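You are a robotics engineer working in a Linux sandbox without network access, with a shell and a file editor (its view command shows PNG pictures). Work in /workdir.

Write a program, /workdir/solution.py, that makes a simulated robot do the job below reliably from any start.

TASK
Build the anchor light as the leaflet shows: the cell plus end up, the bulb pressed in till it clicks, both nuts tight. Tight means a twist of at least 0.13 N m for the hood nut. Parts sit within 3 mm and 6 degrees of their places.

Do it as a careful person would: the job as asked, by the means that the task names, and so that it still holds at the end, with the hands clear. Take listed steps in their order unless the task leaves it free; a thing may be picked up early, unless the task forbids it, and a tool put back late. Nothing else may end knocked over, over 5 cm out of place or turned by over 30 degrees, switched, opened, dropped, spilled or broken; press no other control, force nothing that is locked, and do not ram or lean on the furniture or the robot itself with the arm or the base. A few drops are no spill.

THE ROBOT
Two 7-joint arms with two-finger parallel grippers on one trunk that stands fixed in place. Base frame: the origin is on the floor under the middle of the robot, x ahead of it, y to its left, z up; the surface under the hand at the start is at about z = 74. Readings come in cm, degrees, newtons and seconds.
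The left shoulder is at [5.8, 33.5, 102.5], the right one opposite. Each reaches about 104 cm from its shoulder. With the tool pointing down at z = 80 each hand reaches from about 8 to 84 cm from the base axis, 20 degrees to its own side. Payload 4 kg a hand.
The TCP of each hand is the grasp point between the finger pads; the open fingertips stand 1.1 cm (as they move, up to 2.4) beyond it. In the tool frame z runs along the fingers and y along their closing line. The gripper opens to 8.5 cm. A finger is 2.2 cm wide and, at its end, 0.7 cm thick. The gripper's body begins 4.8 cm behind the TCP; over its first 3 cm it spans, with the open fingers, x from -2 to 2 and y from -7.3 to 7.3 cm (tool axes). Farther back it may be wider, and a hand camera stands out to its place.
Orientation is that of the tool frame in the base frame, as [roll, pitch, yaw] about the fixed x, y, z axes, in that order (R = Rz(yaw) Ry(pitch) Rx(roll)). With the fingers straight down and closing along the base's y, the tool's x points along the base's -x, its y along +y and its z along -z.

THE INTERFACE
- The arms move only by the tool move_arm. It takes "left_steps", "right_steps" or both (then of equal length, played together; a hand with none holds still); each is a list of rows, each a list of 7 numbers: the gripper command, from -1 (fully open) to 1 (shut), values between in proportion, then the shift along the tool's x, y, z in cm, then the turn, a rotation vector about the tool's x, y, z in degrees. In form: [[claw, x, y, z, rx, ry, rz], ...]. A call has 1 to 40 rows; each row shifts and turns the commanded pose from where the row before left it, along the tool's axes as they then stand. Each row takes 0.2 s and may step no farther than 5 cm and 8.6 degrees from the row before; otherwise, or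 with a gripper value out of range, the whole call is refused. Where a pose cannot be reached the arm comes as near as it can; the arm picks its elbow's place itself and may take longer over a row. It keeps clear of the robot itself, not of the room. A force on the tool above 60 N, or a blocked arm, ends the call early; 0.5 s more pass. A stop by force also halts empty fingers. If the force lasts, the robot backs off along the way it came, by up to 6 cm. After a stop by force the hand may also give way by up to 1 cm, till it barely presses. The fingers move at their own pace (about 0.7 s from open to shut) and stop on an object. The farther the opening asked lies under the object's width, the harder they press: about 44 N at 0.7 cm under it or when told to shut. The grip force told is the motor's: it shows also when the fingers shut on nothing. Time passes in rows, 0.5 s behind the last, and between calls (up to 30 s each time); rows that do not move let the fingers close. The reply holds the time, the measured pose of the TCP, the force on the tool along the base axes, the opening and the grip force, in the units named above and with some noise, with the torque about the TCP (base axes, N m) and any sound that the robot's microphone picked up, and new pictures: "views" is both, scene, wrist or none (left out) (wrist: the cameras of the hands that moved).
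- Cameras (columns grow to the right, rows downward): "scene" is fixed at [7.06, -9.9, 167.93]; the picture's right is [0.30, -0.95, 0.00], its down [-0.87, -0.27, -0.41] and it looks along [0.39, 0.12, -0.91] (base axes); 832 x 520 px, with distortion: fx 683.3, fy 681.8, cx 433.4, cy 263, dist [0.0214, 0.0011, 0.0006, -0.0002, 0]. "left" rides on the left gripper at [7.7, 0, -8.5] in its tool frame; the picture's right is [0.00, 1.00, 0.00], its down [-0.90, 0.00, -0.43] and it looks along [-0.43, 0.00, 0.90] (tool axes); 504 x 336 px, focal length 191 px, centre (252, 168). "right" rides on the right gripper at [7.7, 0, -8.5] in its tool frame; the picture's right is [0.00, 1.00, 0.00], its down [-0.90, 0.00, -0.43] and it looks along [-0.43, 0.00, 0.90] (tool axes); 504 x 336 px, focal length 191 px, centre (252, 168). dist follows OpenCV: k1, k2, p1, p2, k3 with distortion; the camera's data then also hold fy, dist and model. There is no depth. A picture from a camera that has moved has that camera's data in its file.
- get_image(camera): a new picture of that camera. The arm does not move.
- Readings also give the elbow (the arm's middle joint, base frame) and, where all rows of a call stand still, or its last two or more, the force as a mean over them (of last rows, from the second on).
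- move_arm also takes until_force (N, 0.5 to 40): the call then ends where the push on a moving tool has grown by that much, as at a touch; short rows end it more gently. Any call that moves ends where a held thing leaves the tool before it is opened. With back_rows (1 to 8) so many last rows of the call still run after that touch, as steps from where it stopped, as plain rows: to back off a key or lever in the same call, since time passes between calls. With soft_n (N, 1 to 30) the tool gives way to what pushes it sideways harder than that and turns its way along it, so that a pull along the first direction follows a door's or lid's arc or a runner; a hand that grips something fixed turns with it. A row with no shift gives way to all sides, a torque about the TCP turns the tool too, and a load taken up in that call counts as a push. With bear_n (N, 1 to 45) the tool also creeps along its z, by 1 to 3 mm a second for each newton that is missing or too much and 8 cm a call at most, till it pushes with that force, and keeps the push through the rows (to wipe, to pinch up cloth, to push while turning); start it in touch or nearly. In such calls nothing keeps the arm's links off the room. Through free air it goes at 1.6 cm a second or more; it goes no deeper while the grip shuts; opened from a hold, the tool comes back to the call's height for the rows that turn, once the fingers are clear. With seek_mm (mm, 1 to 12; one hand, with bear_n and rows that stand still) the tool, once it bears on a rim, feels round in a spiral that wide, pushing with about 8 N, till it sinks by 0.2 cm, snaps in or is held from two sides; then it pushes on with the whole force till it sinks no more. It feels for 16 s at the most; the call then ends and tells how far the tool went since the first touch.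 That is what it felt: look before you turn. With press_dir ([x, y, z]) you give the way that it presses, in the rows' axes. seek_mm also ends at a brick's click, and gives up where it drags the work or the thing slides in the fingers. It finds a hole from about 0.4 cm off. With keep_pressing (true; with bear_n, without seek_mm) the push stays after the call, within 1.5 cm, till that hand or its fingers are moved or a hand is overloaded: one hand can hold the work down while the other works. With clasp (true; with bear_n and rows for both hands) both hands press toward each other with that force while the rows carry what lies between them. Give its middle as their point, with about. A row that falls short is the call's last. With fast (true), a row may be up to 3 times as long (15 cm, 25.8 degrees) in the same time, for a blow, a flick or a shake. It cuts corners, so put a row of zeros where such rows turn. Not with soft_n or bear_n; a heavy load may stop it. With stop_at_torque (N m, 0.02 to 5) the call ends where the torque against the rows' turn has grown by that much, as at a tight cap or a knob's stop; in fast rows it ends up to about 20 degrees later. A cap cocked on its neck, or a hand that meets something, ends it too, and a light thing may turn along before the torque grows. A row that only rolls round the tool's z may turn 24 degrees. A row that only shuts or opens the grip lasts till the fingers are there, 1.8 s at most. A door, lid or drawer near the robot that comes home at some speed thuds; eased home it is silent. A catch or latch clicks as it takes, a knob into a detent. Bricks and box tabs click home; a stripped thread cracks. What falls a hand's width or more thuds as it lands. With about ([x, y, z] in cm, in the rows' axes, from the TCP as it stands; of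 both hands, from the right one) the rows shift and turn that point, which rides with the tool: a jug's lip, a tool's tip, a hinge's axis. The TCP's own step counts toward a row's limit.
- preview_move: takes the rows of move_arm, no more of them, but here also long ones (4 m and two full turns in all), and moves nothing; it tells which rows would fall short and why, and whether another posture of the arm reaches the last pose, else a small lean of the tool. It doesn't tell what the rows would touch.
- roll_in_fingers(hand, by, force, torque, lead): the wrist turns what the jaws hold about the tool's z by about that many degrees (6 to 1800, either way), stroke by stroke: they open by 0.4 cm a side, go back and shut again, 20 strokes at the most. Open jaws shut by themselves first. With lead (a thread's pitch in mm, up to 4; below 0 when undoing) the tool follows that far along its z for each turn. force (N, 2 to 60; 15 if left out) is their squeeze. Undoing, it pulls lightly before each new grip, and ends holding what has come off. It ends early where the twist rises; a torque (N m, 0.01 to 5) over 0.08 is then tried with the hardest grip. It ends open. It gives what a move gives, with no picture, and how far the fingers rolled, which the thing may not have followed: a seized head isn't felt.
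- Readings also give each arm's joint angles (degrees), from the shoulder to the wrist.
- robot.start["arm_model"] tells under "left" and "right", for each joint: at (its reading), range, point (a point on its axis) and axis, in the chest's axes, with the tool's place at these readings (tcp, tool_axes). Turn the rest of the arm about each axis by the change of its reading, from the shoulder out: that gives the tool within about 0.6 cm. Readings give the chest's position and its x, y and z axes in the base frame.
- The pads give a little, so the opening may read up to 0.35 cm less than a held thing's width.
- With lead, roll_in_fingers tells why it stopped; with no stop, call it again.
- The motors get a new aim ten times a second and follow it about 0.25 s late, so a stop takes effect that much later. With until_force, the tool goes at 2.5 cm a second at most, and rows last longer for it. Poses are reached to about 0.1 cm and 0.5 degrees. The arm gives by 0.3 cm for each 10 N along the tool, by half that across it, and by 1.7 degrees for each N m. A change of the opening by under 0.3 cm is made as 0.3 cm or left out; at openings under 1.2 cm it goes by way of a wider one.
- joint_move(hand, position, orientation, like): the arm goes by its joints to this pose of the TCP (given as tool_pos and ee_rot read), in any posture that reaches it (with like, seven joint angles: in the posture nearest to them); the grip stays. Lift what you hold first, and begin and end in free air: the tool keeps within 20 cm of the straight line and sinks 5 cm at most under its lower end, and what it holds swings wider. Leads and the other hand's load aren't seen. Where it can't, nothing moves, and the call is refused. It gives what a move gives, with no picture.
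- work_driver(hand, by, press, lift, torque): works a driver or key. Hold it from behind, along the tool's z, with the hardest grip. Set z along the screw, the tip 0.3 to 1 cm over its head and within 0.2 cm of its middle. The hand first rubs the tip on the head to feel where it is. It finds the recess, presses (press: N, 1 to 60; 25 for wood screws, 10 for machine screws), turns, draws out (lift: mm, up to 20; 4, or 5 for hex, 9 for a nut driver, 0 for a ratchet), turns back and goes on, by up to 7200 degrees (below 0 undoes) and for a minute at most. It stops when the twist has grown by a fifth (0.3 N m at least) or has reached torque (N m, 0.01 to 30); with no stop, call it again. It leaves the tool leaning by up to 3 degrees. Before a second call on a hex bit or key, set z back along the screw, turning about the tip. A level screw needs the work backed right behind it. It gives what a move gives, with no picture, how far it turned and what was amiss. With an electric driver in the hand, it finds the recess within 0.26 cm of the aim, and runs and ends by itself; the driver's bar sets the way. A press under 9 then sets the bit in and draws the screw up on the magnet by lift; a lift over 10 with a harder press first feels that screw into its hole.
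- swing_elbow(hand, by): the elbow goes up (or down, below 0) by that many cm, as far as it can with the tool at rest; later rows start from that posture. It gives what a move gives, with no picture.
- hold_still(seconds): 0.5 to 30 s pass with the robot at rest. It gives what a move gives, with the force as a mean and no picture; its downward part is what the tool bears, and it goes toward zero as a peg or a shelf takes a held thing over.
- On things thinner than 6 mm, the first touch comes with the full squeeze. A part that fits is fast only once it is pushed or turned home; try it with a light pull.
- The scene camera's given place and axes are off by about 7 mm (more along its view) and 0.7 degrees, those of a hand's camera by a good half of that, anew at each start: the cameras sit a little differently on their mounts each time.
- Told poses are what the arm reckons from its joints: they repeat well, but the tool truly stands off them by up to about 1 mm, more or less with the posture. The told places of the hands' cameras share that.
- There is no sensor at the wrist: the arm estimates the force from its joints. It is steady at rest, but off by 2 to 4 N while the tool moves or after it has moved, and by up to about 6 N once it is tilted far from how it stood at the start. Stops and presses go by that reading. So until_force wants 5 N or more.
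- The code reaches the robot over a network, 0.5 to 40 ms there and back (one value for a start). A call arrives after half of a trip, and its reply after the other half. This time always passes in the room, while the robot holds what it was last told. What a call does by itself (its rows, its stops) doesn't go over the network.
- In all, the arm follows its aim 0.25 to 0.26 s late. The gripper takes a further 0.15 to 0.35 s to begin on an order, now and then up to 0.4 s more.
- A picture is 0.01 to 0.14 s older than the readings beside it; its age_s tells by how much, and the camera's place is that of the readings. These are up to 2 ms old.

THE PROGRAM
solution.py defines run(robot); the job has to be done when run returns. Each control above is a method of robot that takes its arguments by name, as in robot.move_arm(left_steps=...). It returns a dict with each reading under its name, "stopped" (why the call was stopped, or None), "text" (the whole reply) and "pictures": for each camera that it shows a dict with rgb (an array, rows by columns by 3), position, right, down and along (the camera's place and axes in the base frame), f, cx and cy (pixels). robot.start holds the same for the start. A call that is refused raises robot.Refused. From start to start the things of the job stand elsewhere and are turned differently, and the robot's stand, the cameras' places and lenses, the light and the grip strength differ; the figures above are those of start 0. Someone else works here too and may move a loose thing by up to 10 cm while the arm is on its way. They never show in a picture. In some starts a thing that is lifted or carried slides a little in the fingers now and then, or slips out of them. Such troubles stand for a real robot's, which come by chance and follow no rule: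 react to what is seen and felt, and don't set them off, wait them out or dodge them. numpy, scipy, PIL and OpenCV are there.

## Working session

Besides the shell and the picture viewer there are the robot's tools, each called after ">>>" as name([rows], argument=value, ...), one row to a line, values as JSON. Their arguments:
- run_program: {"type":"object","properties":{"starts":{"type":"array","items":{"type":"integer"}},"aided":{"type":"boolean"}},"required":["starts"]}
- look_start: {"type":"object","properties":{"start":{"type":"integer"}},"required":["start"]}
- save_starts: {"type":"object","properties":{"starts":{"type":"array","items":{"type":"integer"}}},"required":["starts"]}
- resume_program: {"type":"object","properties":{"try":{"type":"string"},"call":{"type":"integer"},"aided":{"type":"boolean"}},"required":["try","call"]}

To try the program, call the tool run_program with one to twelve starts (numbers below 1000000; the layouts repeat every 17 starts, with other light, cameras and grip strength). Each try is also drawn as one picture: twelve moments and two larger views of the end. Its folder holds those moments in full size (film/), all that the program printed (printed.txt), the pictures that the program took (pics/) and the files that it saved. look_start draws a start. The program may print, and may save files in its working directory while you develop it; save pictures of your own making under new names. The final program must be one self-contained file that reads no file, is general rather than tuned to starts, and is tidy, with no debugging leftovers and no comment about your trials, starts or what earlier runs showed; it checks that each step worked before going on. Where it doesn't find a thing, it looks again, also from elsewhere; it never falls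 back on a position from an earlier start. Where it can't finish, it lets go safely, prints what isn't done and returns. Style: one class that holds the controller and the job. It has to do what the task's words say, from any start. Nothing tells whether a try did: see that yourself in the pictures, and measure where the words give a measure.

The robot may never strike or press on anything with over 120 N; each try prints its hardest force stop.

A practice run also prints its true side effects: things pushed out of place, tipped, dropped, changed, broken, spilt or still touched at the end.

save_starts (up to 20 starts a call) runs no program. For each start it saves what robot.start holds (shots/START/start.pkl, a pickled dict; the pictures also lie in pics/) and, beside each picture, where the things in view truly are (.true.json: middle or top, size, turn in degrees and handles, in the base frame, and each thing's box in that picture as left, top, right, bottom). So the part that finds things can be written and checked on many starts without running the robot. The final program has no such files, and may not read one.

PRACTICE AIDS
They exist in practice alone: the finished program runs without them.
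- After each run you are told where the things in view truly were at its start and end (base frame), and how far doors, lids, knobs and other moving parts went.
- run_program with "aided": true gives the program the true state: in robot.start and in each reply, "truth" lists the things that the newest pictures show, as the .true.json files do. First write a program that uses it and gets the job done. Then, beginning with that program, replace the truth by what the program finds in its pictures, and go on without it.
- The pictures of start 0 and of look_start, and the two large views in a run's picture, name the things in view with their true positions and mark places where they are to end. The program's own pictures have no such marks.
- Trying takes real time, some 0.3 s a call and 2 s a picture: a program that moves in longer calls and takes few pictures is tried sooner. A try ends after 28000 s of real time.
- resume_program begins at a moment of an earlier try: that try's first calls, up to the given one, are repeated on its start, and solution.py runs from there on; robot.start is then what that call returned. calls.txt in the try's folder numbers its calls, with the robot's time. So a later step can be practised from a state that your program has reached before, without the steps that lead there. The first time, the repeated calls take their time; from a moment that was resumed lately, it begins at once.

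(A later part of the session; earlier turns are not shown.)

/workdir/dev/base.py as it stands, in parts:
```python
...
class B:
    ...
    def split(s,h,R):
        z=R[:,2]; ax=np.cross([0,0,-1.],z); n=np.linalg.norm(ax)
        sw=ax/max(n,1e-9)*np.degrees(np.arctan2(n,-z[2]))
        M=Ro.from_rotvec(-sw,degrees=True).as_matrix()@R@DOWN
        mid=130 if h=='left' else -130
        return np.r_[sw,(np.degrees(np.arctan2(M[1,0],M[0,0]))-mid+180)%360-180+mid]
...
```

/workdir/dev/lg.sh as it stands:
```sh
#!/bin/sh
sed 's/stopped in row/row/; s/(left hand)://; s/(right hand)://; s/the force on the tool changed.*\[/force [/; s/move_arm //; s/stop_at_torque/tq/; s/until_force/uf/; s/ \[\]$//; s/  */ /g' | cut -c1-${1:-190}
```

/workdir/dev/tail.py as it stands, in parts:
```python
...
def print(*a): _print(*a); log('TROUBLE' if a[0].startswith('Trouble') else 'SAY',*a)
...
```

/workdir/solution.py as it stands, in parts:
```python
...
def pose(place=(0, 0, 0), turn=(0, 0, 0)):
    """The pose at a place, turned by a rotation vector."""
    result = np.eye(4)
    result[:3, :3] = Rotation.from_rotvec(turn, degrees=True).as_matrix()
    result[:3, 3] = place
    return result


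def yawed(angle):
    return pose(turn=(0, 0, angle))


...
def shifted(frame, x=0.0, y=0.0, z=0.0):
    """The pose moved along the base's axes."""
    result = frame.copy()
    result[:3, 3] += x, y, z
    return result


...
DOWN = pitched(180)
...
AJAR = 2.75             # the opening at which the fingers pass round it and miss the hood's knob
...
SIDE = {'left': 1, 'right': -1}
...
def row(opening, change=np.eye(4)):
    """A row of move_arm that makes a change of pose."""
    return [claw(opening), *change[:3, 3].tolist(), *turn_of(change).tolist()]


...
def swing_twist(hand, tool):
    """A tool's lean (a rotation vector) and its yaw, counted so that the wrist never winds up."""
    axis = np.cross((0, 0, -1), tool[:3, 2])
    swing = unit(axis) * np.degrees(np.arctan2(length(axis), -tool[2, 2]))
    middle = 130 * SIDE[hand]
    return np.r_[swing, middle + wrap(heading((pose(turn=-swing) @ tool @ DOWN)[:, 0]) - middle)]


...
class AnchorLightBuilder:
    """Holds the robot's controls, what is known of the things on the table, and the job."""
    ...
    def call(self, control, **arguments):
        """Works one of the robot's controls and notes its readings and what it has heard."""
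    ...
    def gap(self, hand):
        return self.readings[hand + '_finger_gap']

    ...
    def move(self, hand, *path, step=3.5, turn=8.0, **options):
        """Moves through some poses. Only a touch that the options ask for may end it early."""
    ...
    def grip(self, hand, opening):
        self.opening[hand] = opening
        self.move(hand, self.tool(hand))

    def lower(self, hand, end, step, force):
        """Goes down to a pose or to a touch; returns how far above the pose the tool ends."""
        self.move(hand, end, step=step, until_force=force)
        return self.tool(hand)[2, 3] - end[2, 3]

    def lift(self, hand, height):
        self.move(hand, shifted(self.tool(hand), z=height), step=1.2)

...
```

```bash
cd /workdir; ls runs/025_start102 runs/025_start102/film; head -5 runs/025_start102/calls.txt | cut -c1-250; tail -32 runs/025_start102/calls.txt | cut -c1-260; for s in 102 103 104 105 106 107; do echo $s snap $(grep -c snap runs/025_start$s/calls.txt) crack $(grep -c crack runs/025_start$s/calls.txt) thud $(grep -c thud runs/025_start$s/calls.txt); done; ls runs/025_start102/pics | head -8;  ls runs/025_start102/pics | wc -l
```

```text
runs/025_start102:
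calls.txt
film
film.png
pics
printed.txt
solution.py

runs/025_start102/film:
00_0s.png
01_26s.png
02_54s.png
03_100s.png
04_134s.png
05_175s.png
06_225s.png
07_284s.png
08_355s.png
09_510s.png
10_644s.png
11_756s.png
1 1.3 s move_arm
2 4.1 s joint_move
3 4.8 s move_arm
4 8.0 s joint_move
5 11.1 s move_arm
316 710.4 s move_arm
317 712.6 s move_arm
318 713.7 s move_arm
319 714.6 s move_arm
320 715.8 s move_arm
321 716.6 s move_arm
322 718.0 s move_arm
323 718.9 s move_arm
324 720.2 s move_arm
325 721.0 s move_arm
326 722.1 s move_arm
327 723.6 s move_arm
328 727.7 s move_arm
329 731.4 s move_arm
330 734.5 s move_arm
331 735.2 s move_arm
332 736.1 s move_arm
333 737.3 s move_arm
334 739.1 s move_arm
335 740.5 s move_arm
336 741.4 s move_arm
337 742.7 s move_arm
338 743.5 s move_arm
339 744.6 s move_arm
340 745.6 s move_arm
341 746.7 s move_arm
342 747.5 s move_arm
343 748.6 s move_arm
344 750.1 s move_arm
345 751.3 s move_arm
346 752.8 s move_arm
347 756.1 s move_arm
102 snap 0 crack 0 thud 0
103 snap 0 crack 0 thud 0
104 snap 0 crack 0 thud 0
105 snap 0 crack 0 thud 0
106 snap 0 crack 0 thud 0
107 snap 0 crack 0 thud 0
000_left.json
000_left.png
000_right.json
000_right.png
000_scene.json
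000_scene.png
008_left.json
008_left.png
108
```

View /workdir/runs/025_start104/film.png

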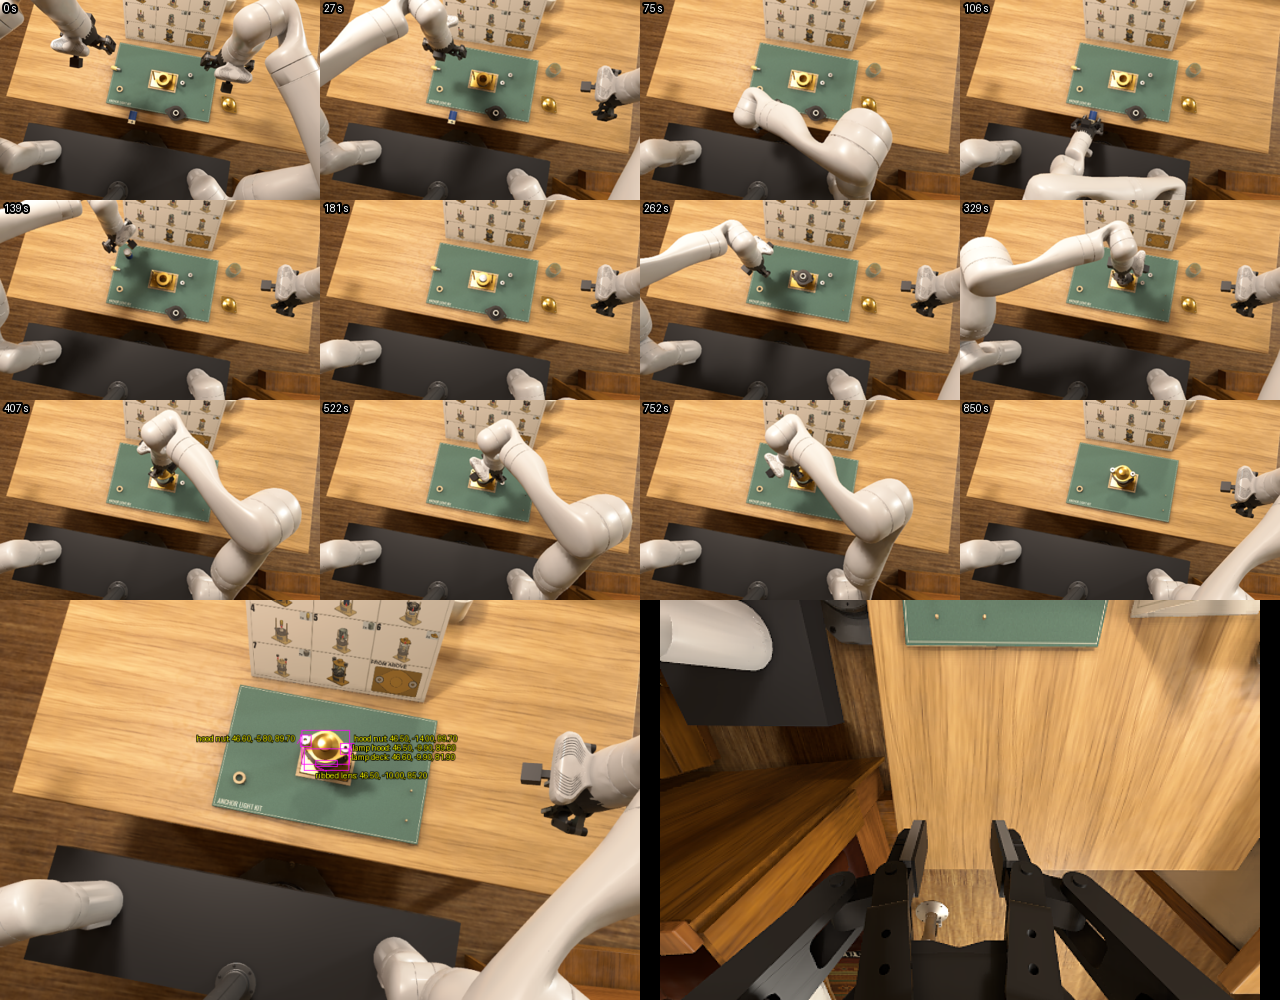

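```bash
cd /workdir; cat > /tmp/tq.py <<'E'


def run(robot):
    b = AnchorLightBuilder.__new__(AnchorLightBuilder)
    b.robot, b.readings, b.snapped, b.held = robot, dict(robot.start), False, None
    b.opening = {h: b.gap(h) for h in SIDE}
    hand = 'left'
    def truth():
        r = robot.get_image(camera=hand); r2 = r.get('truth') or []
        return {round(t['centre'][1]): (round(t['yaw'], 1), t['centre'][2]) for t in r2 if t['name'].endswith('nut')}
    def tz(n=6):
        v = [b.call('hold_still', seconds=0.5)[hand + '_torque'][2] for _ in range(n)]
        return float(np.mean(v)), float(np.std(v))
    for x, y in ((51.5, 4.17), (51.45, -4.03)):
        tool = pose((x, y, 91.9), (0, 0, 120)) @ DOWN
        b.opening[hand] = AJAR
        b.move(hand, shifted(b.tool(hand), z=106 - b.tool(hand)[2, 3]), shifted(tool, z=14), shifted(tool, z=4), shifted(tool, z=4))
        b.lower(hand, tool, 0.4, 8)
        print('nut', y, 'open', tz(), truth())
        b.grip(hand, 0.0); b.grip(hand, 0.0)
        print('shut', b.gap(hand), tz(), truth())
        for step in (1, 1, 1, 1, -4, -1, -1, -1, -1, -1, -1, -2, -2, -3, -5, -5):
            b.call('move_arm', left_steps=[row(0.0, yawed(step)), row(0.0)])
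            m, s = tz(4)
            print(f'step {step:+d} hand yaw {swing_twist(hand, b.tool(hand))[3]:.1f} Tz {m:+.3f} sd {s:.3f} gap {b.gap(hand)}', truth())
        b.grip(hand, AJAR); b.lift(hand, 6)
E
cat src/*.py /tmp/tq.py > solution.py; tail -3 runs/025_start103/calls.txt
```

```text
337 727.8 s move_arm
338 729.3 s move_arm
339 733.1 s move_arm
```

>>> resume_program(try="025_start103", call=339, aided=true)

```text
start 103: the program ran to its end; ended at 937 s after 232 calls; force stops 0; side effects: none; picture: runs/026_start103/film.png
truly, at the start (base frame, cm): blue cell middle [37.3, -1.0, 77.9], turned -167.0 degrees; lamp deck middle [48.0, 13.0, 76.9], turned -158.0 degrees; ribbed lens middle [38.2, -17.6, 78.0], turned -53.0 degrees; lamp hood middle [43.3, -29.2, 75.8], turned -21.0 degrees; yellow bulb middle [47.9, 21.1, 75.8], turned -46.0 degrees; hood nut middle [65.5, -4.8, 75.9], turned 56.0 degrees; hood nut middle [61.6, 6.2, 75.9], turned 60.0 degrees; anchor light base middle [51.5, 0.0, 82.4], turned -90.0 degrees; anchor light kit board middle [51.5, 0.0, 74.8], turned -90.0 degrees
truly, at the end (base frame, cm): lamp deck middle [51.5, 0.0, 81.9], turned 91.0 degrees; ribbed lens middle [51.5, 0.0, 85.2], turned -42.0 degrees; lamp hood middle [51.5, 0.0, 89.6], turned -89.0 degrees; hood nut middle [51.5, -4.1, 89.7], turned 13.0 degrees; hood nut middle [51.4, 4.1, 89.7], turned 76.0 degrees; anchor light base middle [51.5, 0.0, 82.4], turned -89.0 degrees; anchor light kit board middle [51.5, 0.0, 74.8], turned -90.0 degrees; anchor light leaflet middle [79.5, 0.9, 87.3], turned -94.0 degrees
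nd yaw 120.8 Tz +0.155 sd 0.021 gap 2.06 {-4: (0.0, 89.7), 4: (72.0, 89.7)}
step -1 hand yaw 121.7 Tz +0.143 sd 0.015 gap 2.06 {-4: (0.0, 89.7), 4: (72.0, 89.7)}
step -1 hand yaw 122.7 Tz +0.148 sd 0.029 gap 2.06 {-4: (0.0, 89.7), 4: (73.0, 89.7)}
step -1 hand yaw 123.9 Tz +0.200 sd 0.016 gap 2.06 {-4: (0.0, 89.7), 4: (73.0, 89.7)}
step -1 hand yaw 124.8 Tz +0.210 sd 0.019 gap 2.06 {-4: (0.0, 89.7), 4: (73.0, 89.7)}
step -1 hand yaw 125.9 Tz +0.210 sd 0.025 gap 2.06 {-4: (0.0, 89.7), 4: (73.0, 89.7)}
step -2 hand yaw 127.9 Tz +0.155 sd 0.029 gap 2.06 {-4: (0.0, 89.7), 4: (73.0, 89.7)}
step -2 hand yaw 130.2 Tz +0.238 sd 0.038 gap 2.03 {-4: (0.0, 89.7), 4: (73.0, 89.7)}
step -3 hand yaw 133.1 Tz +0.178 sd 0.008 gap 2.03 {-4: (0.0, 89.7), 4: (73.0, 89.7)}
step -5 hand yaw 137.9 Tz +0.013 sd 0.008 gap 1.96 {-4: (0.0, 89.7), 4: (73.0, 89.7)}
step -5 hand yaw 142.8 Tz -0.013 sd 0.026 gap 1.96 {-4: (0.0, 89.7), 4: (74.0, 89.7)}
nut -4.03 open (0.15833333333333335, 0.006871842709362774) {-4: (0.0, 89.7), 4: (74.0, 89.7)}
shut 1.99 (0.09499999999999999, 0.017078251276599333) {-4: (0.0, 89.7), 4: (74.0, 89.7)}
step +1 hand yaw 118.9 Tz +0.108 sd 0.015 gap 1.99 {-4: (1.0, 89.7), 4: (74.0, 89.7)}
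step +1 hand yaw 117.7 Tz +0.040 sd 0.007 gap 1.99 {-4: (1.0, 89.7), 4: (75.0, 89.7)}
step +1 hand yaw 116.9 Tz +0.090 sd 0.019 gap 1.96 {-4: (1.0, 89.7), 4: (75.0, 89.7)}
step +1 hand yaw 115.9 Tz +0.080 sd 0.032 gap 1.96 {-4: (1.0, 89.7), 4: (75.0, 89.7)}
step -4 hand yaw 119.7 Tz -0.030 sd 0.037 gap 1.99 {-4: (2.0, 89.7), 4: (75.0, 89.7)}
step -1 hand yaw 120.8 Tz -0.062 sd 0.049 gap 1.99 {-4: (3.0, 89.7), 4: (75.0, 89.7)}
step -1 hand yaw 121.8 Tz -0.080 sd 0.055 gap 1.99 {-4: (5.0, 89.7), 4: (75.0, 89.7)}
step -1 hand yaw 122.8 Tz -0.068 sd 0.054 gap 1.99 {-4: (6.0, 89.7), 4: (75.0, 89.7)}
step -1 hand yaw 123.8 Tz -0.070 sd 0.051 gap 1.99 {-4: (7.0, 89.7), 4: (75.0, 89.7)}
step -1 hand yaw 124.8 Tz -0.073 sd 0.063 gap 1.99 {-4: (8.0, 89.7), 4: (75.0, 89.7)}
step -1 hand yaw 125.8 Tz -0.115 sd 0.066 gap 1.99 {-4: (9.0, 89.7), 4: (75.0, 89.7)}
step -2 hand yaw 127.7 Tz -0.087 sd 0.044 gap 1.99 {-4: (10.0, 89.7), 4: (75.0, 89.7)}
step -2 hand yaw 129.8 Tz -0.053 sd 0.043 gap 1.99 {-4: (11.0, 89.7), 4: (75.0, 89.7)}
step -3 hand yaw 132.8 Tz -0.115 sd 0.071 gap 2.03 {-4: (12.0, 89.7), 4: (75.0, 89.7)}
step -5 hand yaw 137.8 Tz +0.128 sd 0.053 gap 2.06 {-4: (12.0, 89.7), 4: (75.0, 89.7)}
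step -5 hand yaw 142.7 Tz +0.090 sd 0.025 gap 2.06 {-4: (13.0, 89.7), 4: (76.0, 89.7)}
```

```bash
cd /workdir; cat runs/026_start103/printed.txt; cp /tmp/final_v1.py solution.py; ls runs/017_start17 runs/018_start21 runs/010_start0; ls dev; head -50 dev/e9.py
```

```text
nut 4.17 open (0.15333333333333335, 0.004714045207910321) {-4: (0.0, 89.7), 4: (73.0, 89.7)}
shut 2.06 (0.11333333333333334, 0.007453559924999295) {-4: (0.0, 89.7), 4: (73.0, 89.7)}
step +1 hand yaw 119.2 Tz +0.245 sd 0.011 gap 2.06 {-4: (0.0, 89.7), 4: (72.0, 89.7)}
step +1 hand yaw 118.0 Tz +0.263 sd 0.004 gap 2.06 {-4: (0.0, 89.7), 4: (72.0, 89.7)}
step +1 hand yaw 117.2 Tz +0.258 sd 0.019 gap 2.06 {-4: (0.0, 89.7), 4: (72.0, 89.7)}
step +1 hand yaw 116.1 Tz +0.285 sd 0.011 gap 2.06 {-4: (0.0, 89.7), 4: (72.0, 89.7)}
step -4 hand yaw 119.8 Tz +0.145 sd 0.023 gap 2.06 {-4: (0.0, 89.7), 4: (72.0, 89.7)}
step -1 hand yaw 120.8 Tz +0.155 sd 0.021 gap 2.06 {-4: (0.0, 89.7), 4: (72.0, 89.7)}
step -1 hand yaw 121.7 Tz +0.143 sd 0.015 gap 2.06 {-4: (0.0, 89.7), 4: (72.0, 89.7)}
step -1 hand yaw 122.7 Tz +0.148 sd 0.029 gap 2.06 {-4: (0.0, 89.7), 4: (73.0, 89.7)}
step -1 hand yaw 123.9 Tz +0.200 sd 0.016 gap 2.06 {-4: (0.0, 89.7), 4: (73.0, 89.7)}
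step -1 hand yaw 124.8 Tz +0.210 sd 0.019 gap 2.06 {-4: (0.0, 89.7), 4: (73.0, 89.7)}
step -1 hand yaw 125.9 Tz +0.210 sd 0.025 gap 2.06 {-4: (0.0, 89.7), 4: (73.0, 89.7)}
step -2 hand yaw 127.9 Tz +0.155 sd 0.029 gap 2.06 {-4: (0.0, 89.7), 4: (73.0, 89.7)}
step -2 hand yaw 130.2 Tz +0.238 sd 0.038 gap 2.03 {-4: (0.0, 89.7), 4: (73.0, 89.7)}
step -3 hand yaw 133.1 Tz +0.178 sd 0.008 gap 2.03 {-4: (0.0, 89.7), 4: (73.0, 89.7)}
step -5 hand yaw 137.9 Tz +0.013 sd 0.008 gap 1.96 {-4: (0.0, 89.7), 4: (73.0, 89.7)}
step -5 hand yaw 142.8 Tz -0.013 sd 0.026 gap 1.96 {-4: (0.0, 89.7), 4: (74.0, 89.7)}
nut -4.03 open (0.15833333333333335, 0.006871842709362774) {-4: (0.0, 89.7), 4: (74.0, 89.7)}
shut 1.99 (0.09499999999999999, 0.017078251276599333) {-4: (0.0, 89.7), 4: (74.0, 89.7)}
step +1 hand yaw 118.9 Tz +0.108 sd 0.015 gap 1.99 {-4: (1.0, 89.7), 4: (74.0, 89.7)}
step +1 hand yaw 117.7 Tz +0.040 sd 0.007 gap 1.99 {-4: (1.0, 89.7), 4: (75.0, 89.7)}
step +1 hand yaw 116.9 Tz +0.090 sd 0.019 gap 1.96 {-4: (1.0, 89.7), 4: (75.0, 89.7)}
step +1 hand yaw 115.9 Tz +0.080 sd 0.032 gap 1.96 {-4: (1.0, 89.7), 4: (75.0, 89.7)}
step -4 hand yaw 119.7 Tz -0.030 sd 0.037 gap 1.99 {-4: (2.0, 89.7), 4: (75.0, 89.7)}
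step -1 hand yaw 120.8 Tz -0.062 sd 0.049 gap 1.99 {-4: (3.0, 89.7), 4: (75.0, 89.7)}
step -1 hand yaw 121.8 Tz -0.080 sd 0.055 gap 1.99 {-4: (5.0, 89.7), 4: (75.0, 89.7)}
step -1 hand yaw 122.8 Tz -0.068 sd 0.054 gap 1.99 {-4: (6.0, 89.7), 4: (75.0, 89.7)}
step -1 hand yaw 123.8 Tz -0.070 sd 0.051 gap 1.99 {-4: (7.0, 89.7), 4: (75.0, 89.7)}
step -1 hand yaw 124.8 Tz -0.073 sd 0.063 gap 1.99 {-4: (8.0, 89.7), 4: (75.0, 89.7)}
step -1 hand yaw 125.8 Tz -0.115 sd 0.066 gap 1.99 {-4: (9.0, 89.7), 4: (75.0, 89.7)}
step -2 hand yaw 127.7 Tz -0.087 sd 0.044 gap 1.99 {-4: (10.0, 89.7), 4: (75.0, 89.7)}
step -2 hand yaw 129.8 Tz -0.053 sd 0.043 gap 1.99 {-4: (11.0, 89.7), 4: (75.0, 89.7)}
step -3 hand yaw 132.8 Tz -0.115 sd 0.071 gap 2.03 {-4: (12.0, 89.7), 4: (75.0, 89.7)}
step -5 hand yaw 137.8 Tz +0.128 sd 0.053 gap 2.06 {-4: (12.0, 89.7), 4: (75.0, 89.7)}
step -5 hand yaw 142.7 Tz +0.090 sd 0.025 gap 2.06 {-4: (13.0, 89.7), 4: (76.0, 89.7)}
runs/010_start0:
calls.txt
film
film.png
log.txt
p000_right_nut.pkl
p001_right_nut.pkl
p002_right_nutover.pkl
p003_right_nuton.pkl
p004_right_rolled.pkl
p005_right_rolled.pkl
p006_right_rolled.pkl
pics
printed.txt
solution.py

runs/017_start17:
calls.txt
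film
film.png
log.txt
pics
printed.txt
solution.py
views.pkl

runs/018_start21:
calls.txt
film
film.png
log.txt
pics
printed.txt
solution.py
views.pkl
base.py
cal0.py
cal1.py
collect.py
dat.py
e1.py
e2.py
e3.py
e4.py
e5.py
e6.py
e7.py
e8.py
e9.py
evalclose.py
evalmoved.py
evalplan.py
evalsurvey.py
geo0.py
lg.sh
mk.sh
mont.py
off.py
state.py
tail.py
def run(robot):
    b=B(robot); b.pic(R,'n',['nut'])
    for tq in (.1,.15,.2,.25,.3,.4,.5,.7):
        b.grip(R,0); b.still(R,4); t0=b.r['right_torque'][2]; y0=b.r['right_ee_rot'][2]
        r=b.take(robot.move_arm(right_steps=[[1,0,0,0,0,0,1.0]]*30,stop_at_torque=tq)); b.say(R,f'turn {tq}',r)
        b.still(R,4); print('   dT',b.r['right_torque'][2]-t0,'dyaw',b.r['right_ee_rot'][2]-y0)
        b.grip(R,3); b.pic(R,'n',['nut'])
```

```bash
cd /workdir; grep -l "turn 0.15" runs/*/log.txt runs/*/printed.txt; for f in $(grep -l "turn 0.15" runs/*/log.txt); do cut -c1-260 $f | head -60; done; echo; cat runs/010_start0/log.txt | cut -c1-330 | tail -40
```

```text
runs/013_start4/log.txt
   truth hood nut [52.0, -15.5, 75.9] -31.0 0 [74.9, 76.9]
   truth hood nut [46.5, -4.2, 89.7] -64.0 0 [88.7, 90.7]
grip 0 r p [46.59 -4.15 92.26] F [-1.1, 1.8, 0.4] Tz 0.13 g 1.95 37.5 t 340.1 [ 47  33  20  86 -13  64 -67]
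still {} r p [46.59 -4.15 92.26] F [-1.1, 1.8, 0.4] Tz 0.1 g 1.95 36.4 t 341.4 [ 47  33  20  86 -13  64 -67]
turn 0.1 r p [46.59 -4.15 92.26] F [-0.1, -0.4, -0.3] Tz 0.03 g 1.95 37.1 t 342.4 [ 47  33  20  86 -13  64 -67] stopped in row 3 (right hand): the torque grew by the amount asked; the commanded pose is now the measured one
still {} r p [46.59 -4.15 92.26] F [-0.2, -0.4, 0.0] Tz 0.03 g 1.91 37.0 t 343.8 [ 47  33  20  86 -13  64 -67]
   dT -0.07 dyaw -0.29999999999999716
grip 3 r p [46.59 -4.15 92.26] F [0.1, -0.6, -0.3] Tz 0.14 g 3.04 0.1 t 344.9 [ 47  33  20  86 -13  64 -67]
   truth hood nut [52.0, -15.5, 75.9] -31.0 0 [74.9, 76.9]
   truth hood nut [46.5, -4.2, 89.7] -65.0 0 [88.7, 90.7]
grip 0 r p [46.59 -4.15 92.26] F [0.1, -0.5, -0.1] Tz 0.13 g 1.91 36.8 t 347.3 [ 47  33  20  86 -13  64 -67]
still {} r p [46.59 -4.15 92.26] F [0.1, -0.5, -0.2] Tz 0.15 g 1.91 36.6 t 348.6 [ 47  33  20  86 -13  64 -67]
turn 0.15 r p [46.58 -4.15 92.26] F [0.7, -0.4, 1.1] Tz 0.04 g 1.95 37.2 t 349.6 [ 47  33  20  86 -13  64 -68] stopped in row 3 (right hand): the torque grew by the amount asked; the commanded pose is now the measured one
still {} r p [46.58 -4.15 92.26] F [0.5, -0.5, 1.1] Tz 0.08 g 1.95 37.3 t 351.0 [ 47  33  20  86 -13  64 -68]
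   dT -0.06999999999999999 dyaw -0.7999999999999972
grip 3 r p [46.58 -4.15 92.27] F [0.5, -0.4, 0.9] Tz 0.08 g 3.04 0.1 t 352.1 [ 47  33  20  86 -13  64 -68]
   truth hood nut [52.0, -15.5, 75.9] -31.0 0 [74.9, 76.9]
   truth hood nut [46.5, -4.2, 89.7] -65.0 0 [88.7, 90.7]
grip 0 r p [46.58 -4.15 92.27] F [0.6, -0.4, 1.1] Tz 0.09 g 1.95 36.9 t 354.3 [ 47  33  20  86 -13  64 -68]
still {} r p [46.58 -4.15 92.27] F [0.4, -0.5, 1.4] Tz 0.07 g 1.95 37.0 t 355.6 [ 47  33  20  86 -13  64 -68]
turn 0.2 r p [46.57 -4.14 92.27] F [0.8, 1.1, 0.7] Tz 0.04 g 1.95 36.5 t 356.6 [ 47  33  20  86 -13  64 -68] stopped in row 3 (right hand): the torque grew by the amount asked; the commanded pose is now the measured one
still {} r p [46.57 -4.14 92.27] F [1.0, 1.1, 0.7] Tz 0.07 g 1.95 36.6 t 357.9 [ 47  33  20  86 -13  64 -68]
   dT 0.0 dyaw -0.5
grip 3 r p [46.57 -4.14 92.27] F [0.9, 0.9, 0.7] Tz 0.09 g 3.04 0.1 t 359.1 [ 47  33  20  86 -13  64 -68]
   truth hood nut [52.0, -15.5, 75.9] -31.0 0 [74.9, 76.9]
   truth hood nut [46.5, -4.2, 89.7] -65.0 0 [88.7, 90.7]
grip 0 r p [46.57 -4.14 92.27] F [0.9, 1.1, 0.9] Tz 0.09 g 1.95 36.8 t 361.2 [ 47  33  20  86 -13  64 -68]
still {} r p [46.57 -4.14 92.27] F [0.9, 1.1, 0.6] Tz 0.09 g 1.95 36.8 t 362.6 [ 47  33  20  86 -13  64 -68]
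turn 0.25 r p [46.57 -4.14 92.27] F [0.5, 1.8, -0.6] Tz 0.05 g 1.95 36.8 t 363.6 [ 47  33  20  86 -13  64 -68] stopped in row 3 (right hand): the torque grew by the amount asked; the commanded pose is now the measured one
still {} r p [46.57 -4.14 92.27] F [0.4, 1.8, -0.6] Tz 0.11 g 1.95 36.7 t 364.9 [ 47  33  20  86 -13  64 -68]
   dT 0.020000000000000004 dyaw -0.3999999999999986
grip 3 r p [46.57 -4.14 92.28] F [0.3, 1.9, -0.5] Tz 0.1 g 2.96 0.1 t 366.1 [ 47  33  20  86 -13  64 -68]
   truth hood nut [52.0, -15.5, 75.9] -31.0 0 [74.9, 76.9]
   truth hood nut [46.5, -4.2, 89.7] -65.0 0 [88.7, 90.7]
grip 0 r p [46.57 -4.14 92.27] F [0.3, 1.6, -0.4] Tz 0.14 g 1.95 36.2 t 368.3 [ 47  33  20  86 -13  64 -68]
still {} r p [46.57 -4.14 92.28] F [0.3, 1.8, -0.6] Tz 0.13 g 1.95 36.7 t 369.6 [ 47  33  20  86 -13  64 -68]
turn 0.3 r p [46.56 -4.14 92.27] F [-0.7, -0.3, -0.1] Tz 0.06 g 1.95 36.8 t 370.6 [ 48  33  20  86 -13  64 -69] stopped in row 3 (right hand): the torque grew by the amount asked; the commanded pose is now the measured one
still {} r p [46.56 -4.14 92.27] F [-0.6, -0.3, 0.0] Tz 0.08 g 1.95 36.8 t 371.9 [ 48  33  20  86 -13  64 -69]
   dT -0.05 dyaw -0.29999999999999716
grip 3 r p [46.56 -4.14 92.28] F [-0.7, -0.2, 0.1] Tz 0.12 g 2.96 0.0 t 373.1 [ 48  33  20  86 -13  64 -69]
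   truth hood nut [52.0, -15.5, 75.9] -31.0 0 [74.9, 76.9]
   truth hood nut [46.5, -4.2, 89.7] -65.0 0 [88.7, 90.7]
grip 0 r p [46.56 -4.14 92.28] F [-0.9, -0.2, 0.4] Tz 0.15 g 1.95 37.0 t 375.3 [ 48  33  20  86 -13  64 -68]
still {} r p [46.56 -4.14 92.28] F [-0.9, -0.4, 0.2] Tz 0.15 g 1.95 36.9 t 376.6 [ 48  33  20  86 -13  64 -68]
turn 0.4 r p [46.56 -4.14 92.28] F [-0.1, 0.6, 0.3] Tz 0.2 g 1.95 36.6 t 378.2 [ 48  33  21  87 -13  64 -70] stopped in row 4 (right hand): the torque grew by the amount asked; the commanded pose is now the measured one
still {} r p [46.56 -4.14 92.28] F [0.1, 0.4, 0.2] Tz 0.23 g 1.95 36.6 t 379.5 [ 48  33  21  87 -13  64 -70]
   dT 0.08000000000000002 dyaw -1.8000000000000043
grip 3 r p [46.56 -4.14 92.28] F [-0.1, 0.6, 0.2] Tz 0.11 g 2.96 0.0 t 380.6 [ 48  33  21  87 -13  64 -70]
   truth hood nut [52.0, -15.5, 75.9] -31.0 0 [74.9, 76.9]
   truth hood nut [46.5, -4.2, 89.7] -65.0 0 [88.7, 90.7]
grip 0 r p [46.55 -4.14 92.28] F [0.0, 0.5, 0.5] Tz 0.17 g 1.95 36.7 t 383.0 [ 48  33  21  87 -13  64 -70]
still {} r p [46.55 -4.14 92.28] F [0.0, 0.4, 0.2] Tz 0.24 g 1.95 36.8 t 384.4 [ 48  33  21  87 -13  64 -70]
turn 0.5 r p [46.57 -4.13 92.27] F [0.8, 0.0, 1.4] Tz 0.09 g 2.04 36.7 t 391.7 [ 52  34  28  87 -18  64 -96]
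still {} r p [46.57 -4.13 92.27] F [0.8, 0.0, 1.4] Tz 0.05 g 2.04 37.0 t 393.0 [ 52  34  28  87 -18  64 -96]
   dT -0.19 dyaw -29.9
grip 3 r p [46.58 -4.12 92.27] F [1.0, 1.2, 0.3] Tz 0.0 g 3.04 0.0 t 394.1 [ 52  34  28  87 -18  64 -96]
   truth hood nut [52.0, -15.5, 75.9] -31.0 0 [74.9, 76.9]
   truth hood nut [46.5, -4.1, 89.7] -65.0 0 [88.7, 90.7]
grip 0 r p [46.57 -4.12 92.28] F [0.8, 1.2, 0.5] Tz -0.01 g 2.04 36.9 t 396.6 [ 52  34  28  87 -18  64 -96]
still {} r p [46.58 -4.12 92.28] F [0.9, 1.1, 0.5] Tz 0.0 g 2.04 36.8 t 397.9 [ 52  34  28  87 -18  64 -96]

grip 4.2 r p [46.4  -5.01 95.24] F [-0.2, -0.1, 0.4] Tz -0.17 g 4.05 0.5 t 169.3 [ 12  34 -38  84  22  69  37]
   truth hood nut [35.2, -19.8, 75.9] -117.0 0 [74.9, 76.9]
   truth hood nut [51.6, -18.8, 75.9] 152.0 0 [74.9, 76.9]
grip 0 r p [ 51.61 -18.8   78.3 ] F [-1.4, -1.2, 2.4] Tz -0.18 g 2.07 43.5 t 177.3 [ -6  48 -37  98  38  46  71]
   truth hood nut [35.2, -19.8, 75.9] -117.0 0 [74.9, 76.9]
   truth hood nut [46.4, -9.2, 91.6] 94.0 81 [90.1, 93.1]
go e[-0.08 -0.03  1.84] r p [46.42 -9.13 93.34] F [-1.6, -0.1, 2.4] Tz 0.06 g 2.07 44.1 t 186.5 [  7  33 -37  91  22  64  41] stopped in row 6 (right hand): force
   truth hood nut [35.2, -19.8, 75.9] -117.0 0 [74.9, 76.9]
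   truth hood nut [46.4, -9.2, 90.9] 94.0 81 [89.4, 92.4]
roll r p [46.41 -9.09 93.1 ] F [-0.8, 0.1, 1.0] Tz 0.02 g 0.0 35.5 t 212.0 [ 42  28  17  92  -9  61 -23] heard: thud fingers rolled: 270.0 strokes: 2 stopped: the grip shut on nothing
   truth hood nut [35.2, -19.8, 75.9] -117.0 0 [74.9, 76.9]
   truth hood nut [38.4, -16.5, 75.9] 35.0 90 [74.5, 77.2]
roll r p [46.42 -9.09 93.1 ] F [-0.8, 0.1, 0.9] Tz 0.01 g 0.0 35.8 t 215.0 [ 42  28  17  92  -9  61 -23] fingers rolled: 0.0 strokes: 0 stopped: the jaws are shut, and hold nothing
   truth hood nut [35.2, -19.8, 75.9] -117.0 0 [74.9, 76.9]
   truth hood nut [38.4, -16.5, 75.9] 35.0 90 [74.5, 77.2]
roll r p [46.42 -9.09 93.1 ] F [-0.8, 0.1, 0.9] Tz 0.02 g 0.0 36.0 t 218.0 [ 42  28  17  92  -9  61 -23] fingers rolled: 0.0 strokes: 0 stopped: the jaws are shut, and hold nothing
   truth hood nut [35.2, -19.8, 75.9] -117.0 0 [74.9, 76.9]
   truth hood nut [38.4, -16.5, 75.9] 35.0 90 [74.5, 77.2]
```

```bash
cd /workdir; for r in 024_start44 024_start47 024_start49 024_start50; do echo == $r; cat runs/$r/log.txt | dev/lg.sh | grep -E "0.27|TWIST|state|47\.|4[0-9]\.[0-9] Tz" | tail -32 | cut -c1-150; done
```

```text
== 024_start44
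 gap 1.92 40.8 Tz 0.14 yaw -180
 gap 1.92 40.0 Tz 0.01 yaw -180
 gap 1.92 40.8 Tz 0.27 yaw -45
 gap 1.92 40.9 Tz 0.25 yaw -45
 gap 1.92 40.6 Tz 0.19 yaw -45
 gap 1.95 40.9 Tz 0.11 yaw -45
 gap 1.95 40.9 Tz 0.08 yaw -46
 gap 1.95 41.0 Tz 0.15 yaw -45
 gap 1.92 40.6 Tz 0.21 yaw -45
 gap 1.92 40.8 Tz 0.17 yaw -45
 gap 1.95 41.4 Tz 0.26 yaw -45
 gap 1.95 41.3 Tz 0.09 yaw -45
 {'tq': 0.37} right [46.51 -8.94 91.88] F [-2.1, 0.8, 0.6] Tz 0.27 g 1.95 t 623.1 | row 15 the torque grew by the amount asked; the co
 gap 1.95 41.1 Tz 0.18 yaw -45
 {'tq': 0.27} right [46.55 -9.05 91.89] F [-2.0, 1.4, -1.5] Tz 0.02 g 1.92 t 627.6 | row 2 the torque grew by the amount asked; the com
 gap 1.92 40.5 Tz 0.17 yaw -49
 {'tq': 0.27} right [46.5 -8.99 91.88] F [-0.8, 1.4, 0.1] Tz 0.0 g 1.92 t 631.8 | row 2 the torque grew by the amount asked; the com
 TWIST 7 631.8
 state hood [46.6, -5.0, 89.6] y89 t1 ; nut [46.5, -9.0, 89.7] y151 t0 ; nut [46.6, -0.8, 89.8] y68 t0 ; base [46.5, -4.9, 82.4] y-91 t0
 gap 1.95 41.4 Tz -0.04 yaw 135
 gap 1.95 40.8 Tz -0.04 yaw 135
 {'tq': 0.27} left [46.56 -0.76 92.01] F [0.6, -0.4, 0.1] Tz -0.23 g 1.95 t 679.8 | row 2 the torque grew by the amount asked; the comm
 gap 1.95 40.5 Tz 0.07 yaw 133
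 {'tq': 0.27} left [46.55 -0.76 91.98] F [-0.2, -0.3, 0.0] Tz -0.21 g 1.95 t 683.9 | row 2 the torque grew by the amount asked; the comm
 TWIST 2 683.9
 state hood [46.6, -4.9, 89.6] y89 t0 ; nut [46.5, -9.0, 89.7] y151 t0 ; nut [46.6, -0.8, 89.7] y-114 t0 ; base [46.5, -4.9, 82.4] y-90 t0
 gap 2.01 41.0 Tz 0.11 yaw -45
 {'tq': 0.27} right [46.5 -8.94 91.93] F [-1.5, 1.7, 0.1] Tz 0.07 g 1.95 t 700.7 | row 3 the torque grew by the amount asked; the com
 gap 1.95 40.7 Tz 0.17 yaw -52
 {'tq': 0.27} right [46.57 -9.03 91.95] F [-1.4, 1.6, -0.7] Tz 0.08 g 1.95 t 704.6 | row 2 the torque grew by the amount asked; the com
 TWIST 8 704.6
 state hood [46.6, -4.9, 89.6] y90 t0 ; nut [46.5, -9.0, 89.7] y151 t0 ; nut [46.6, -0.8, 89.7] y-114 t0 ; base [46.5, -4.9, 82.4] y-90 t0
== 024_start47
 search deck r48 v10 0.82 [47.11 20.28 76.93] tilt 0 err [0.01 0.08 0.03] tilt 0/0 yaw -0.0 4.1s
 search deck r13 v17 0.83 [47.1 20.27 76.88] tilt 0 err [ 0. 0.07 -0.02] tilt 0/0 yaw -0.1 1.4s
PLAN deck left seats=True [47.12 20.25 79.95] lean 0 yaw 61 cost 0.5 open 4.6 -> [46.52 4.99 85.04] lean 0 yaw 70 cost 0.6 open 3.6 3.3s t=130.0
 settle deck v18 0.74 [47.08 20.27 76.87] err [-0.02 0.07 -0.03] tilt 0/0 yaw -0.1
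 gap 5.6 17.3 Tz 0.27 yaw -119
 {'tq': 0.27} left [46.41 1.03 91.92] F [1.1, -0.5, -0.4] Tz -0.09 g 2.08 t 608.8 | row 2 the torque grew by the amount asked; the comm
 {'tq': 0.27} left [46.44 1.07 91.92] F [0.1, -0.9, 0.1] Tz -0.12 g 1.96 t 614.5 | row 6 the torque grew by the amount asked; the comm
 {'tq': 0.27} left [46.43 1.1 91.92] F [-0.2, 0.4, -0.2] Tz -0.08 g 1.96 t 618.5 | row 2 the torque grew by the amount asked; the comm
 {'tq': 0.27} left [46.45 1.05 91.92] F [0.2, -0.3, 0.3] Tz -0.04 g 1.96 t 622.6 | row 2 the torque grew by the amount asked; the comm
 TWIST 38 622.6
 state hood [46.5, 5.0, 89.6] y90 t1 ; nut [46.4, 0.9, 89.7] y167 t0 ; nut [46.5, 9.1, 89.8] y112 t0 ; base [46.5, 5.0, 82.4] y-91 t0
 gap 2.0 27.9 Tz -0.04 yaw 136
 {'tq': 0.27} left [46.44 9.28 91.93] F [0.2, 0.5, 0.5] Tz -0.23 g 1.92 t 665.3 | row 3 the torque grew by the amount asked; the comm
 {'tq': 0.27} left [46.45 9.28 91.92] F [0.9, 0.5, 0.1] Tz -0.22 g 1.92 t 669.5 | row 2 the torque grew by the amount asked; the comm
 TWIST 12 669.5
 state hood [46.5, 5.0, 89.6] y89 t0 ; nut [46.4, 1.0, 89.7] y167 t0 ; nut [46.5, 9.2, 89.7] y-80 t0 ; base [46.5, 5.1, 82.4] y-91 t0
 {'tq': 0.27} left [46.37 1.09 91.92] F [-0.3, -0.8, 0.9] Tz -0.09 g 2.04 t 680.3 | row 2 the torque grew by the amount asked; the comm
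 {'tq': 0.27} left [46.44 1.04 91.91] F [0.5, -0.9, 0.9] Tz -0.11 g 2.04 t 684.3 | row 2 the torque grew by the amount asked; the comm
 TWIST 2 684.3
 state hood [46.5, 5.0, 89.6] y89 t0 ; nut [46.4, 1.0, 89.7] y167 t0 ; nut [46.5, 9.2, 89.7] y-80 t0 ; base [46.5, 5.1, 82.4] y-91 t0
== 024_start49
 joint_move {'hand': 'right'} right [ 40.03 -47.97 108.01] F [1.4, 0.9, 1.3] Tz -0.01 g 8.52 t 15.1 | 
 {'tq': 0.27} right [ 41.46 -14.12 91.92] F [1.2, -0.3, -1.0] Tz 0.18 g 2.0 t 630.6 | row 2 the torque grew by the amount asked; the com
 {'tq': 0.27} right [ 41.46 -14.08 91.93] F [0.9, 2.2, 1.1] Tz -0.01 g 1.96 t 635.2 | row 2 the torque grew by the amount asked; the com
 TWIST 5 635.2
 state hood [41.6, -10.0, 89.6] y-90 t1 ; nut [41.5, -14.0, 89.7] y-70 t0 ; nut [41.5, -5.8, 89.8] y31 t0 ; base [41.5, -9.9, 82.4] y-90 t0
 {'tq': 0.27} right [41.48 -5.88 91.96] F [0.0, 2.1, 1.1] Tz -0.03 g 1.92 t 675.9 | row 3 the torque grew by the amount asked; the com
 {'tq': 0.27} right [41.48 -5.89 91.97] F [2.3, 0.7, 0.7] Tz -0.09 g 1.92 t 680.0 | row 2 the torque grew by the amount asked; the com
 {'tq': 0.27} right [41.48 -5.91 91.98] F [1.4, 0.2, 0.6] Tz -0.1 g 1.92 t 684.6 | row 2 the torque grew by the amount asked; the com
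 TWIST 20 684.6
 state hood [41.5, -9.9, 89.6] y-90 t0 ; nut [41.5, -14.0, 89.7] y-70 t0 ; nut [41.5, -5.8, 89.7] y-133 t0 ; base [41.5, -9.9, 82.4] y-90 t0
 {'tq': 0.27} right [ 41.49 -14.08 91.83] F [1.1, 0.4, -0.2] Tz -0.04 g 1.96 t 696.1 | row 2 the torque grew by the amount asked; the com
 {'tq': 0.27} right [ 41.47 -14.07 91.94] F [-0.5, 1.2, 0.6] Tz -0.02 g 1.96 t 700.1 | row 2 the torque grew by the amount asked; the com
 TWIST 5 700.1
 state hood [41.6, -9.9, 89.6] y-90 t0 ; nut [41.5, -14.0, 89.7] y-70 t0 ; nut [41.5, -5.8, 89.7] y-133 t0 ; base [41.5, -9.9, 82.4] y-90 t0
== 024_start50
 gap 2.88 40.5 Tz 0.05 yaw 50
 gap 2.88 41.0 Tz -0.22 yaw 50
 gap 2.88 41.1 Tz -0.02 yaw 140
 gap 2.88 41.3 Tz 0.12 yaw 140
 gap 2.05 40.3 Tz 0.18 yaw 140
 gap 2.05 40.9 Tz -0.05 yaw 140
 gap 2.05 40.8 Tz 0.18 yaw 135
 gap 2.02 41.4 Tz 0.17 yaw 134
 gap 2.09 40.7 Tz 0.13 yaw 135
 {'tq': 0.27} left [56.57 1.12 91.81] F [-1.2, 0.6, -0.4] Tz 0.0 g 1.94 t 760.9 | row 5 the torque grew by the amount asked; the comm
 gap 1.94 40.5 Tz 0.12 yaw 109
 {'tq': 0.27} left [56.58 1.06 91.81] F [-3.4, 1.4, 0.8] Tz -0.11 g 1.94 t 765.0 | row 2 the torque grew by the amount asked; the comm
 gap 1.94 41.3 Tz 0.01 yaw 106
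 {'tq': 0.27} left [56.62 1.04 91.84] F [-2.9, 1.0, 1.4] Tz 0.16 g 1.94 t 769.3 | row 2 the torque grew by the amount asked; the comm
 TWIST 31 769.3
 state hood [56.6, 5.1, 89.6] y90 t1 ; nut [56.6, 9.2, 89.8] y69 t0 ; nut [56.5, 1.0, 89.7] y-51 t0 ; base [56.6, 5.1, 82.4] y-91 t0
 gap 1.94 40.4 Tz 0.01 yaw 135
 {'tq': 0.27} left [56.63 9.28 91.93] F [-2.4, 1.7, -0.2] Tz -0.13 g 1.91 t 810.0 | row 2 the torque grew by the amount asked; the comm
 gap 1.91 40.6 Tz 0.02 yaw 131
 {'tq': 0.27} left [56.66 9.28 91.92] F [-2.6, 0.9, 1.2] Tz -0.23 g 1.91 t 814.1 | row 2 the torque grew by the amount asked; the comm
 TWIST 7 814.1
 state hood [56.7, 5.1, 89.6] y89 t0 ; nut [56.6, 9.2, 89.7] y-75 t0 ; nut [56.5, 1.0, 89.7] y-51 t0 ; base [56.6, 5.1, 82.4] y-91 t0
 gap 2.09 40.8 Tz -0.08 yaw 135
 {'tq': 0.27} left [56.6 1.07 91.79] F [-3.3, 1.8, 1.5] Tz -0.17 g 2.09 t 825.4 | row 3 the torque grew by the amount asked; the comm
 gap 2.09 41.1 Tz 0.03 yaw 128
 {'tq': 0.27} left [56.57 1.13 91.82] F [-1.6, 3.1, 1.3] Tz -0.05 g 1.94 t 830.7 | row 5 the torque grew by the amount asked; the comm
 gap 1.94 40.4 Tz 0.0 yaw 106
 {'tq': 0.27} left [56.6 1.04 91.8 ] F [-2.4, 1.2, 0.5] Tz 0.11 g 1.94 t 835.0 | row 2 the torque grew by the amount asked; the comm
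 gap 1.94 40.8 Tz 0.19 yaw 104
 {'tq': 0.27} left [56.61 1.12 91.84] F [-3.5, 2.1, 0.1] Tz 0.26 g 1.94 t 839.0 | row 2 the torque grew by the amount asked; the comm
 TWIST 31 839.0
 state hood [56.7, 5.1, 89.6] y90 t0 ; nut [56.6, 9.2, 89.7] y-75 t0 ; nut [56.6, 1.0, 89.7] y-51 t0 ; base [56.6, 5.1, 82.4] y-90 t0
```

```bash
cd /workdir; cat > /tmp/tq.py <<'E'


def run(robot):
    b = AnchorLightBuilder.__new__(AnchorLightBuilder)
    b.robot, b.readings, b.snapped, b.held = robot, dict(robot.start), False, None
    b.opening = {h: b.gap(h) for h in SIDE}
    hand = 'left'
    def truth():
        r = robot.get_image(camera=hand); r2 = r.get('truth') or []
        return ' '.join(f"{t['name'][-4:]}{round(t['centre'][1])}:{t['yaw']:.0f}" for t in r2 if t['name'].split()[-1] in ('nut', 'hood'))
    yaw = lambda: swing_twist(hand, b.tool(hand))[3]
    def tz(n=3):
        return float(np.mean([b.call('hold_still', seconds=0.5)[hand + '_torque'][2] for _ in range(n)]))
    def at(x, y, a): return pose((x, y, 91.9), (0, 0, a)) @ DOWN
    for x, y in ((51.45, -4.03), (51.5, 4.17)):
        tool = at(x, y, 135)
        b.opening[hand] = AJAR
        b.move(hand, shifted(b.tool(hand), z=106 - b.tool(hand)[2, 3]), shifted(tool, z=14), shifted(tool, z=4), shifted(tool, z=4))
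        b.lower(hand, tool, 0.4, 8)
        print('nut', y, truth())
        if y < 0:
            for pre in (0, 10):
                for tq in (.03, .06, .09, .12, .15, .2, .27):
                    b.move(hand, at(x, y, 130 + pre), at(x, y, 130 + pre)); b.move(hand, at(x, y, 130), at(x, y, 130))
                    t0 = tz(); r = b.move(hand, at(x, y, 70), stop_at_torque=tq)
                    print(f'air pre {pre} tq {tq} T0 {t0:+.2f} T1 {tz():+.2f} turned {130 - yaw():.1f}', bool(r['stopped']))
                    b.move(hand, at(x, y, 70))
        for tq in (.1, .15, .2, .27, .33, .4, .5, .6, 2, 2, 2):
            b.grip(hand, AJAR); b.move(hand, at(x, y, 140), at(x, y, 140)); b.move(hand, at(x, y, 130), at(x, y, 130))
            t00 = tz(); b.grip(hand, 0.0); t0 = tz(); g0 = b.gap(hand)
            r = b.move(hand, at(x, y, 60), stop_at_torque=tq); t1 = tz()
            print(f'grip {b.readings[hand + "_gripper_force"]} gap {g0}>{b.gap(hand)} tq {tq} Topen {t00:+.2f} T0 {t0:+.2f} T1 {t1:+.2f} turned {130 - yaw():.1f}', bool(r['stopped']), [l for l in r['text'].splitlines() if 'heard' in l], end=' ')
            b.grip(hand, AJAR); print(f'Trel {tz():+.2f}', truth())
        b.move(hand, at(x, y, 120), at(x, y, 120))
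        for tq in (0.13, 0.2, 0.3):
            r = b.call('roll_in_fingers', hand=hand, by=30, force=40, torque=tq, lead=1)
            print('roll', tq, [l for l in r['text'].splitlines() if 'roll' in l or 'stop' in l or 'heard' in l or 'stroke' in l or 'twist' in l], f'yaw {yaw():.0f}', truth())
            b.grip(hand, AJAR); b.move(hand, at(x, y, 120), at(x, y, 120))
        b.grip(hand, AJAR); b.lift(hand, 6)
E
cat src/*.py /tmp/tq.py > solution.py
```

```text
(no output)
```

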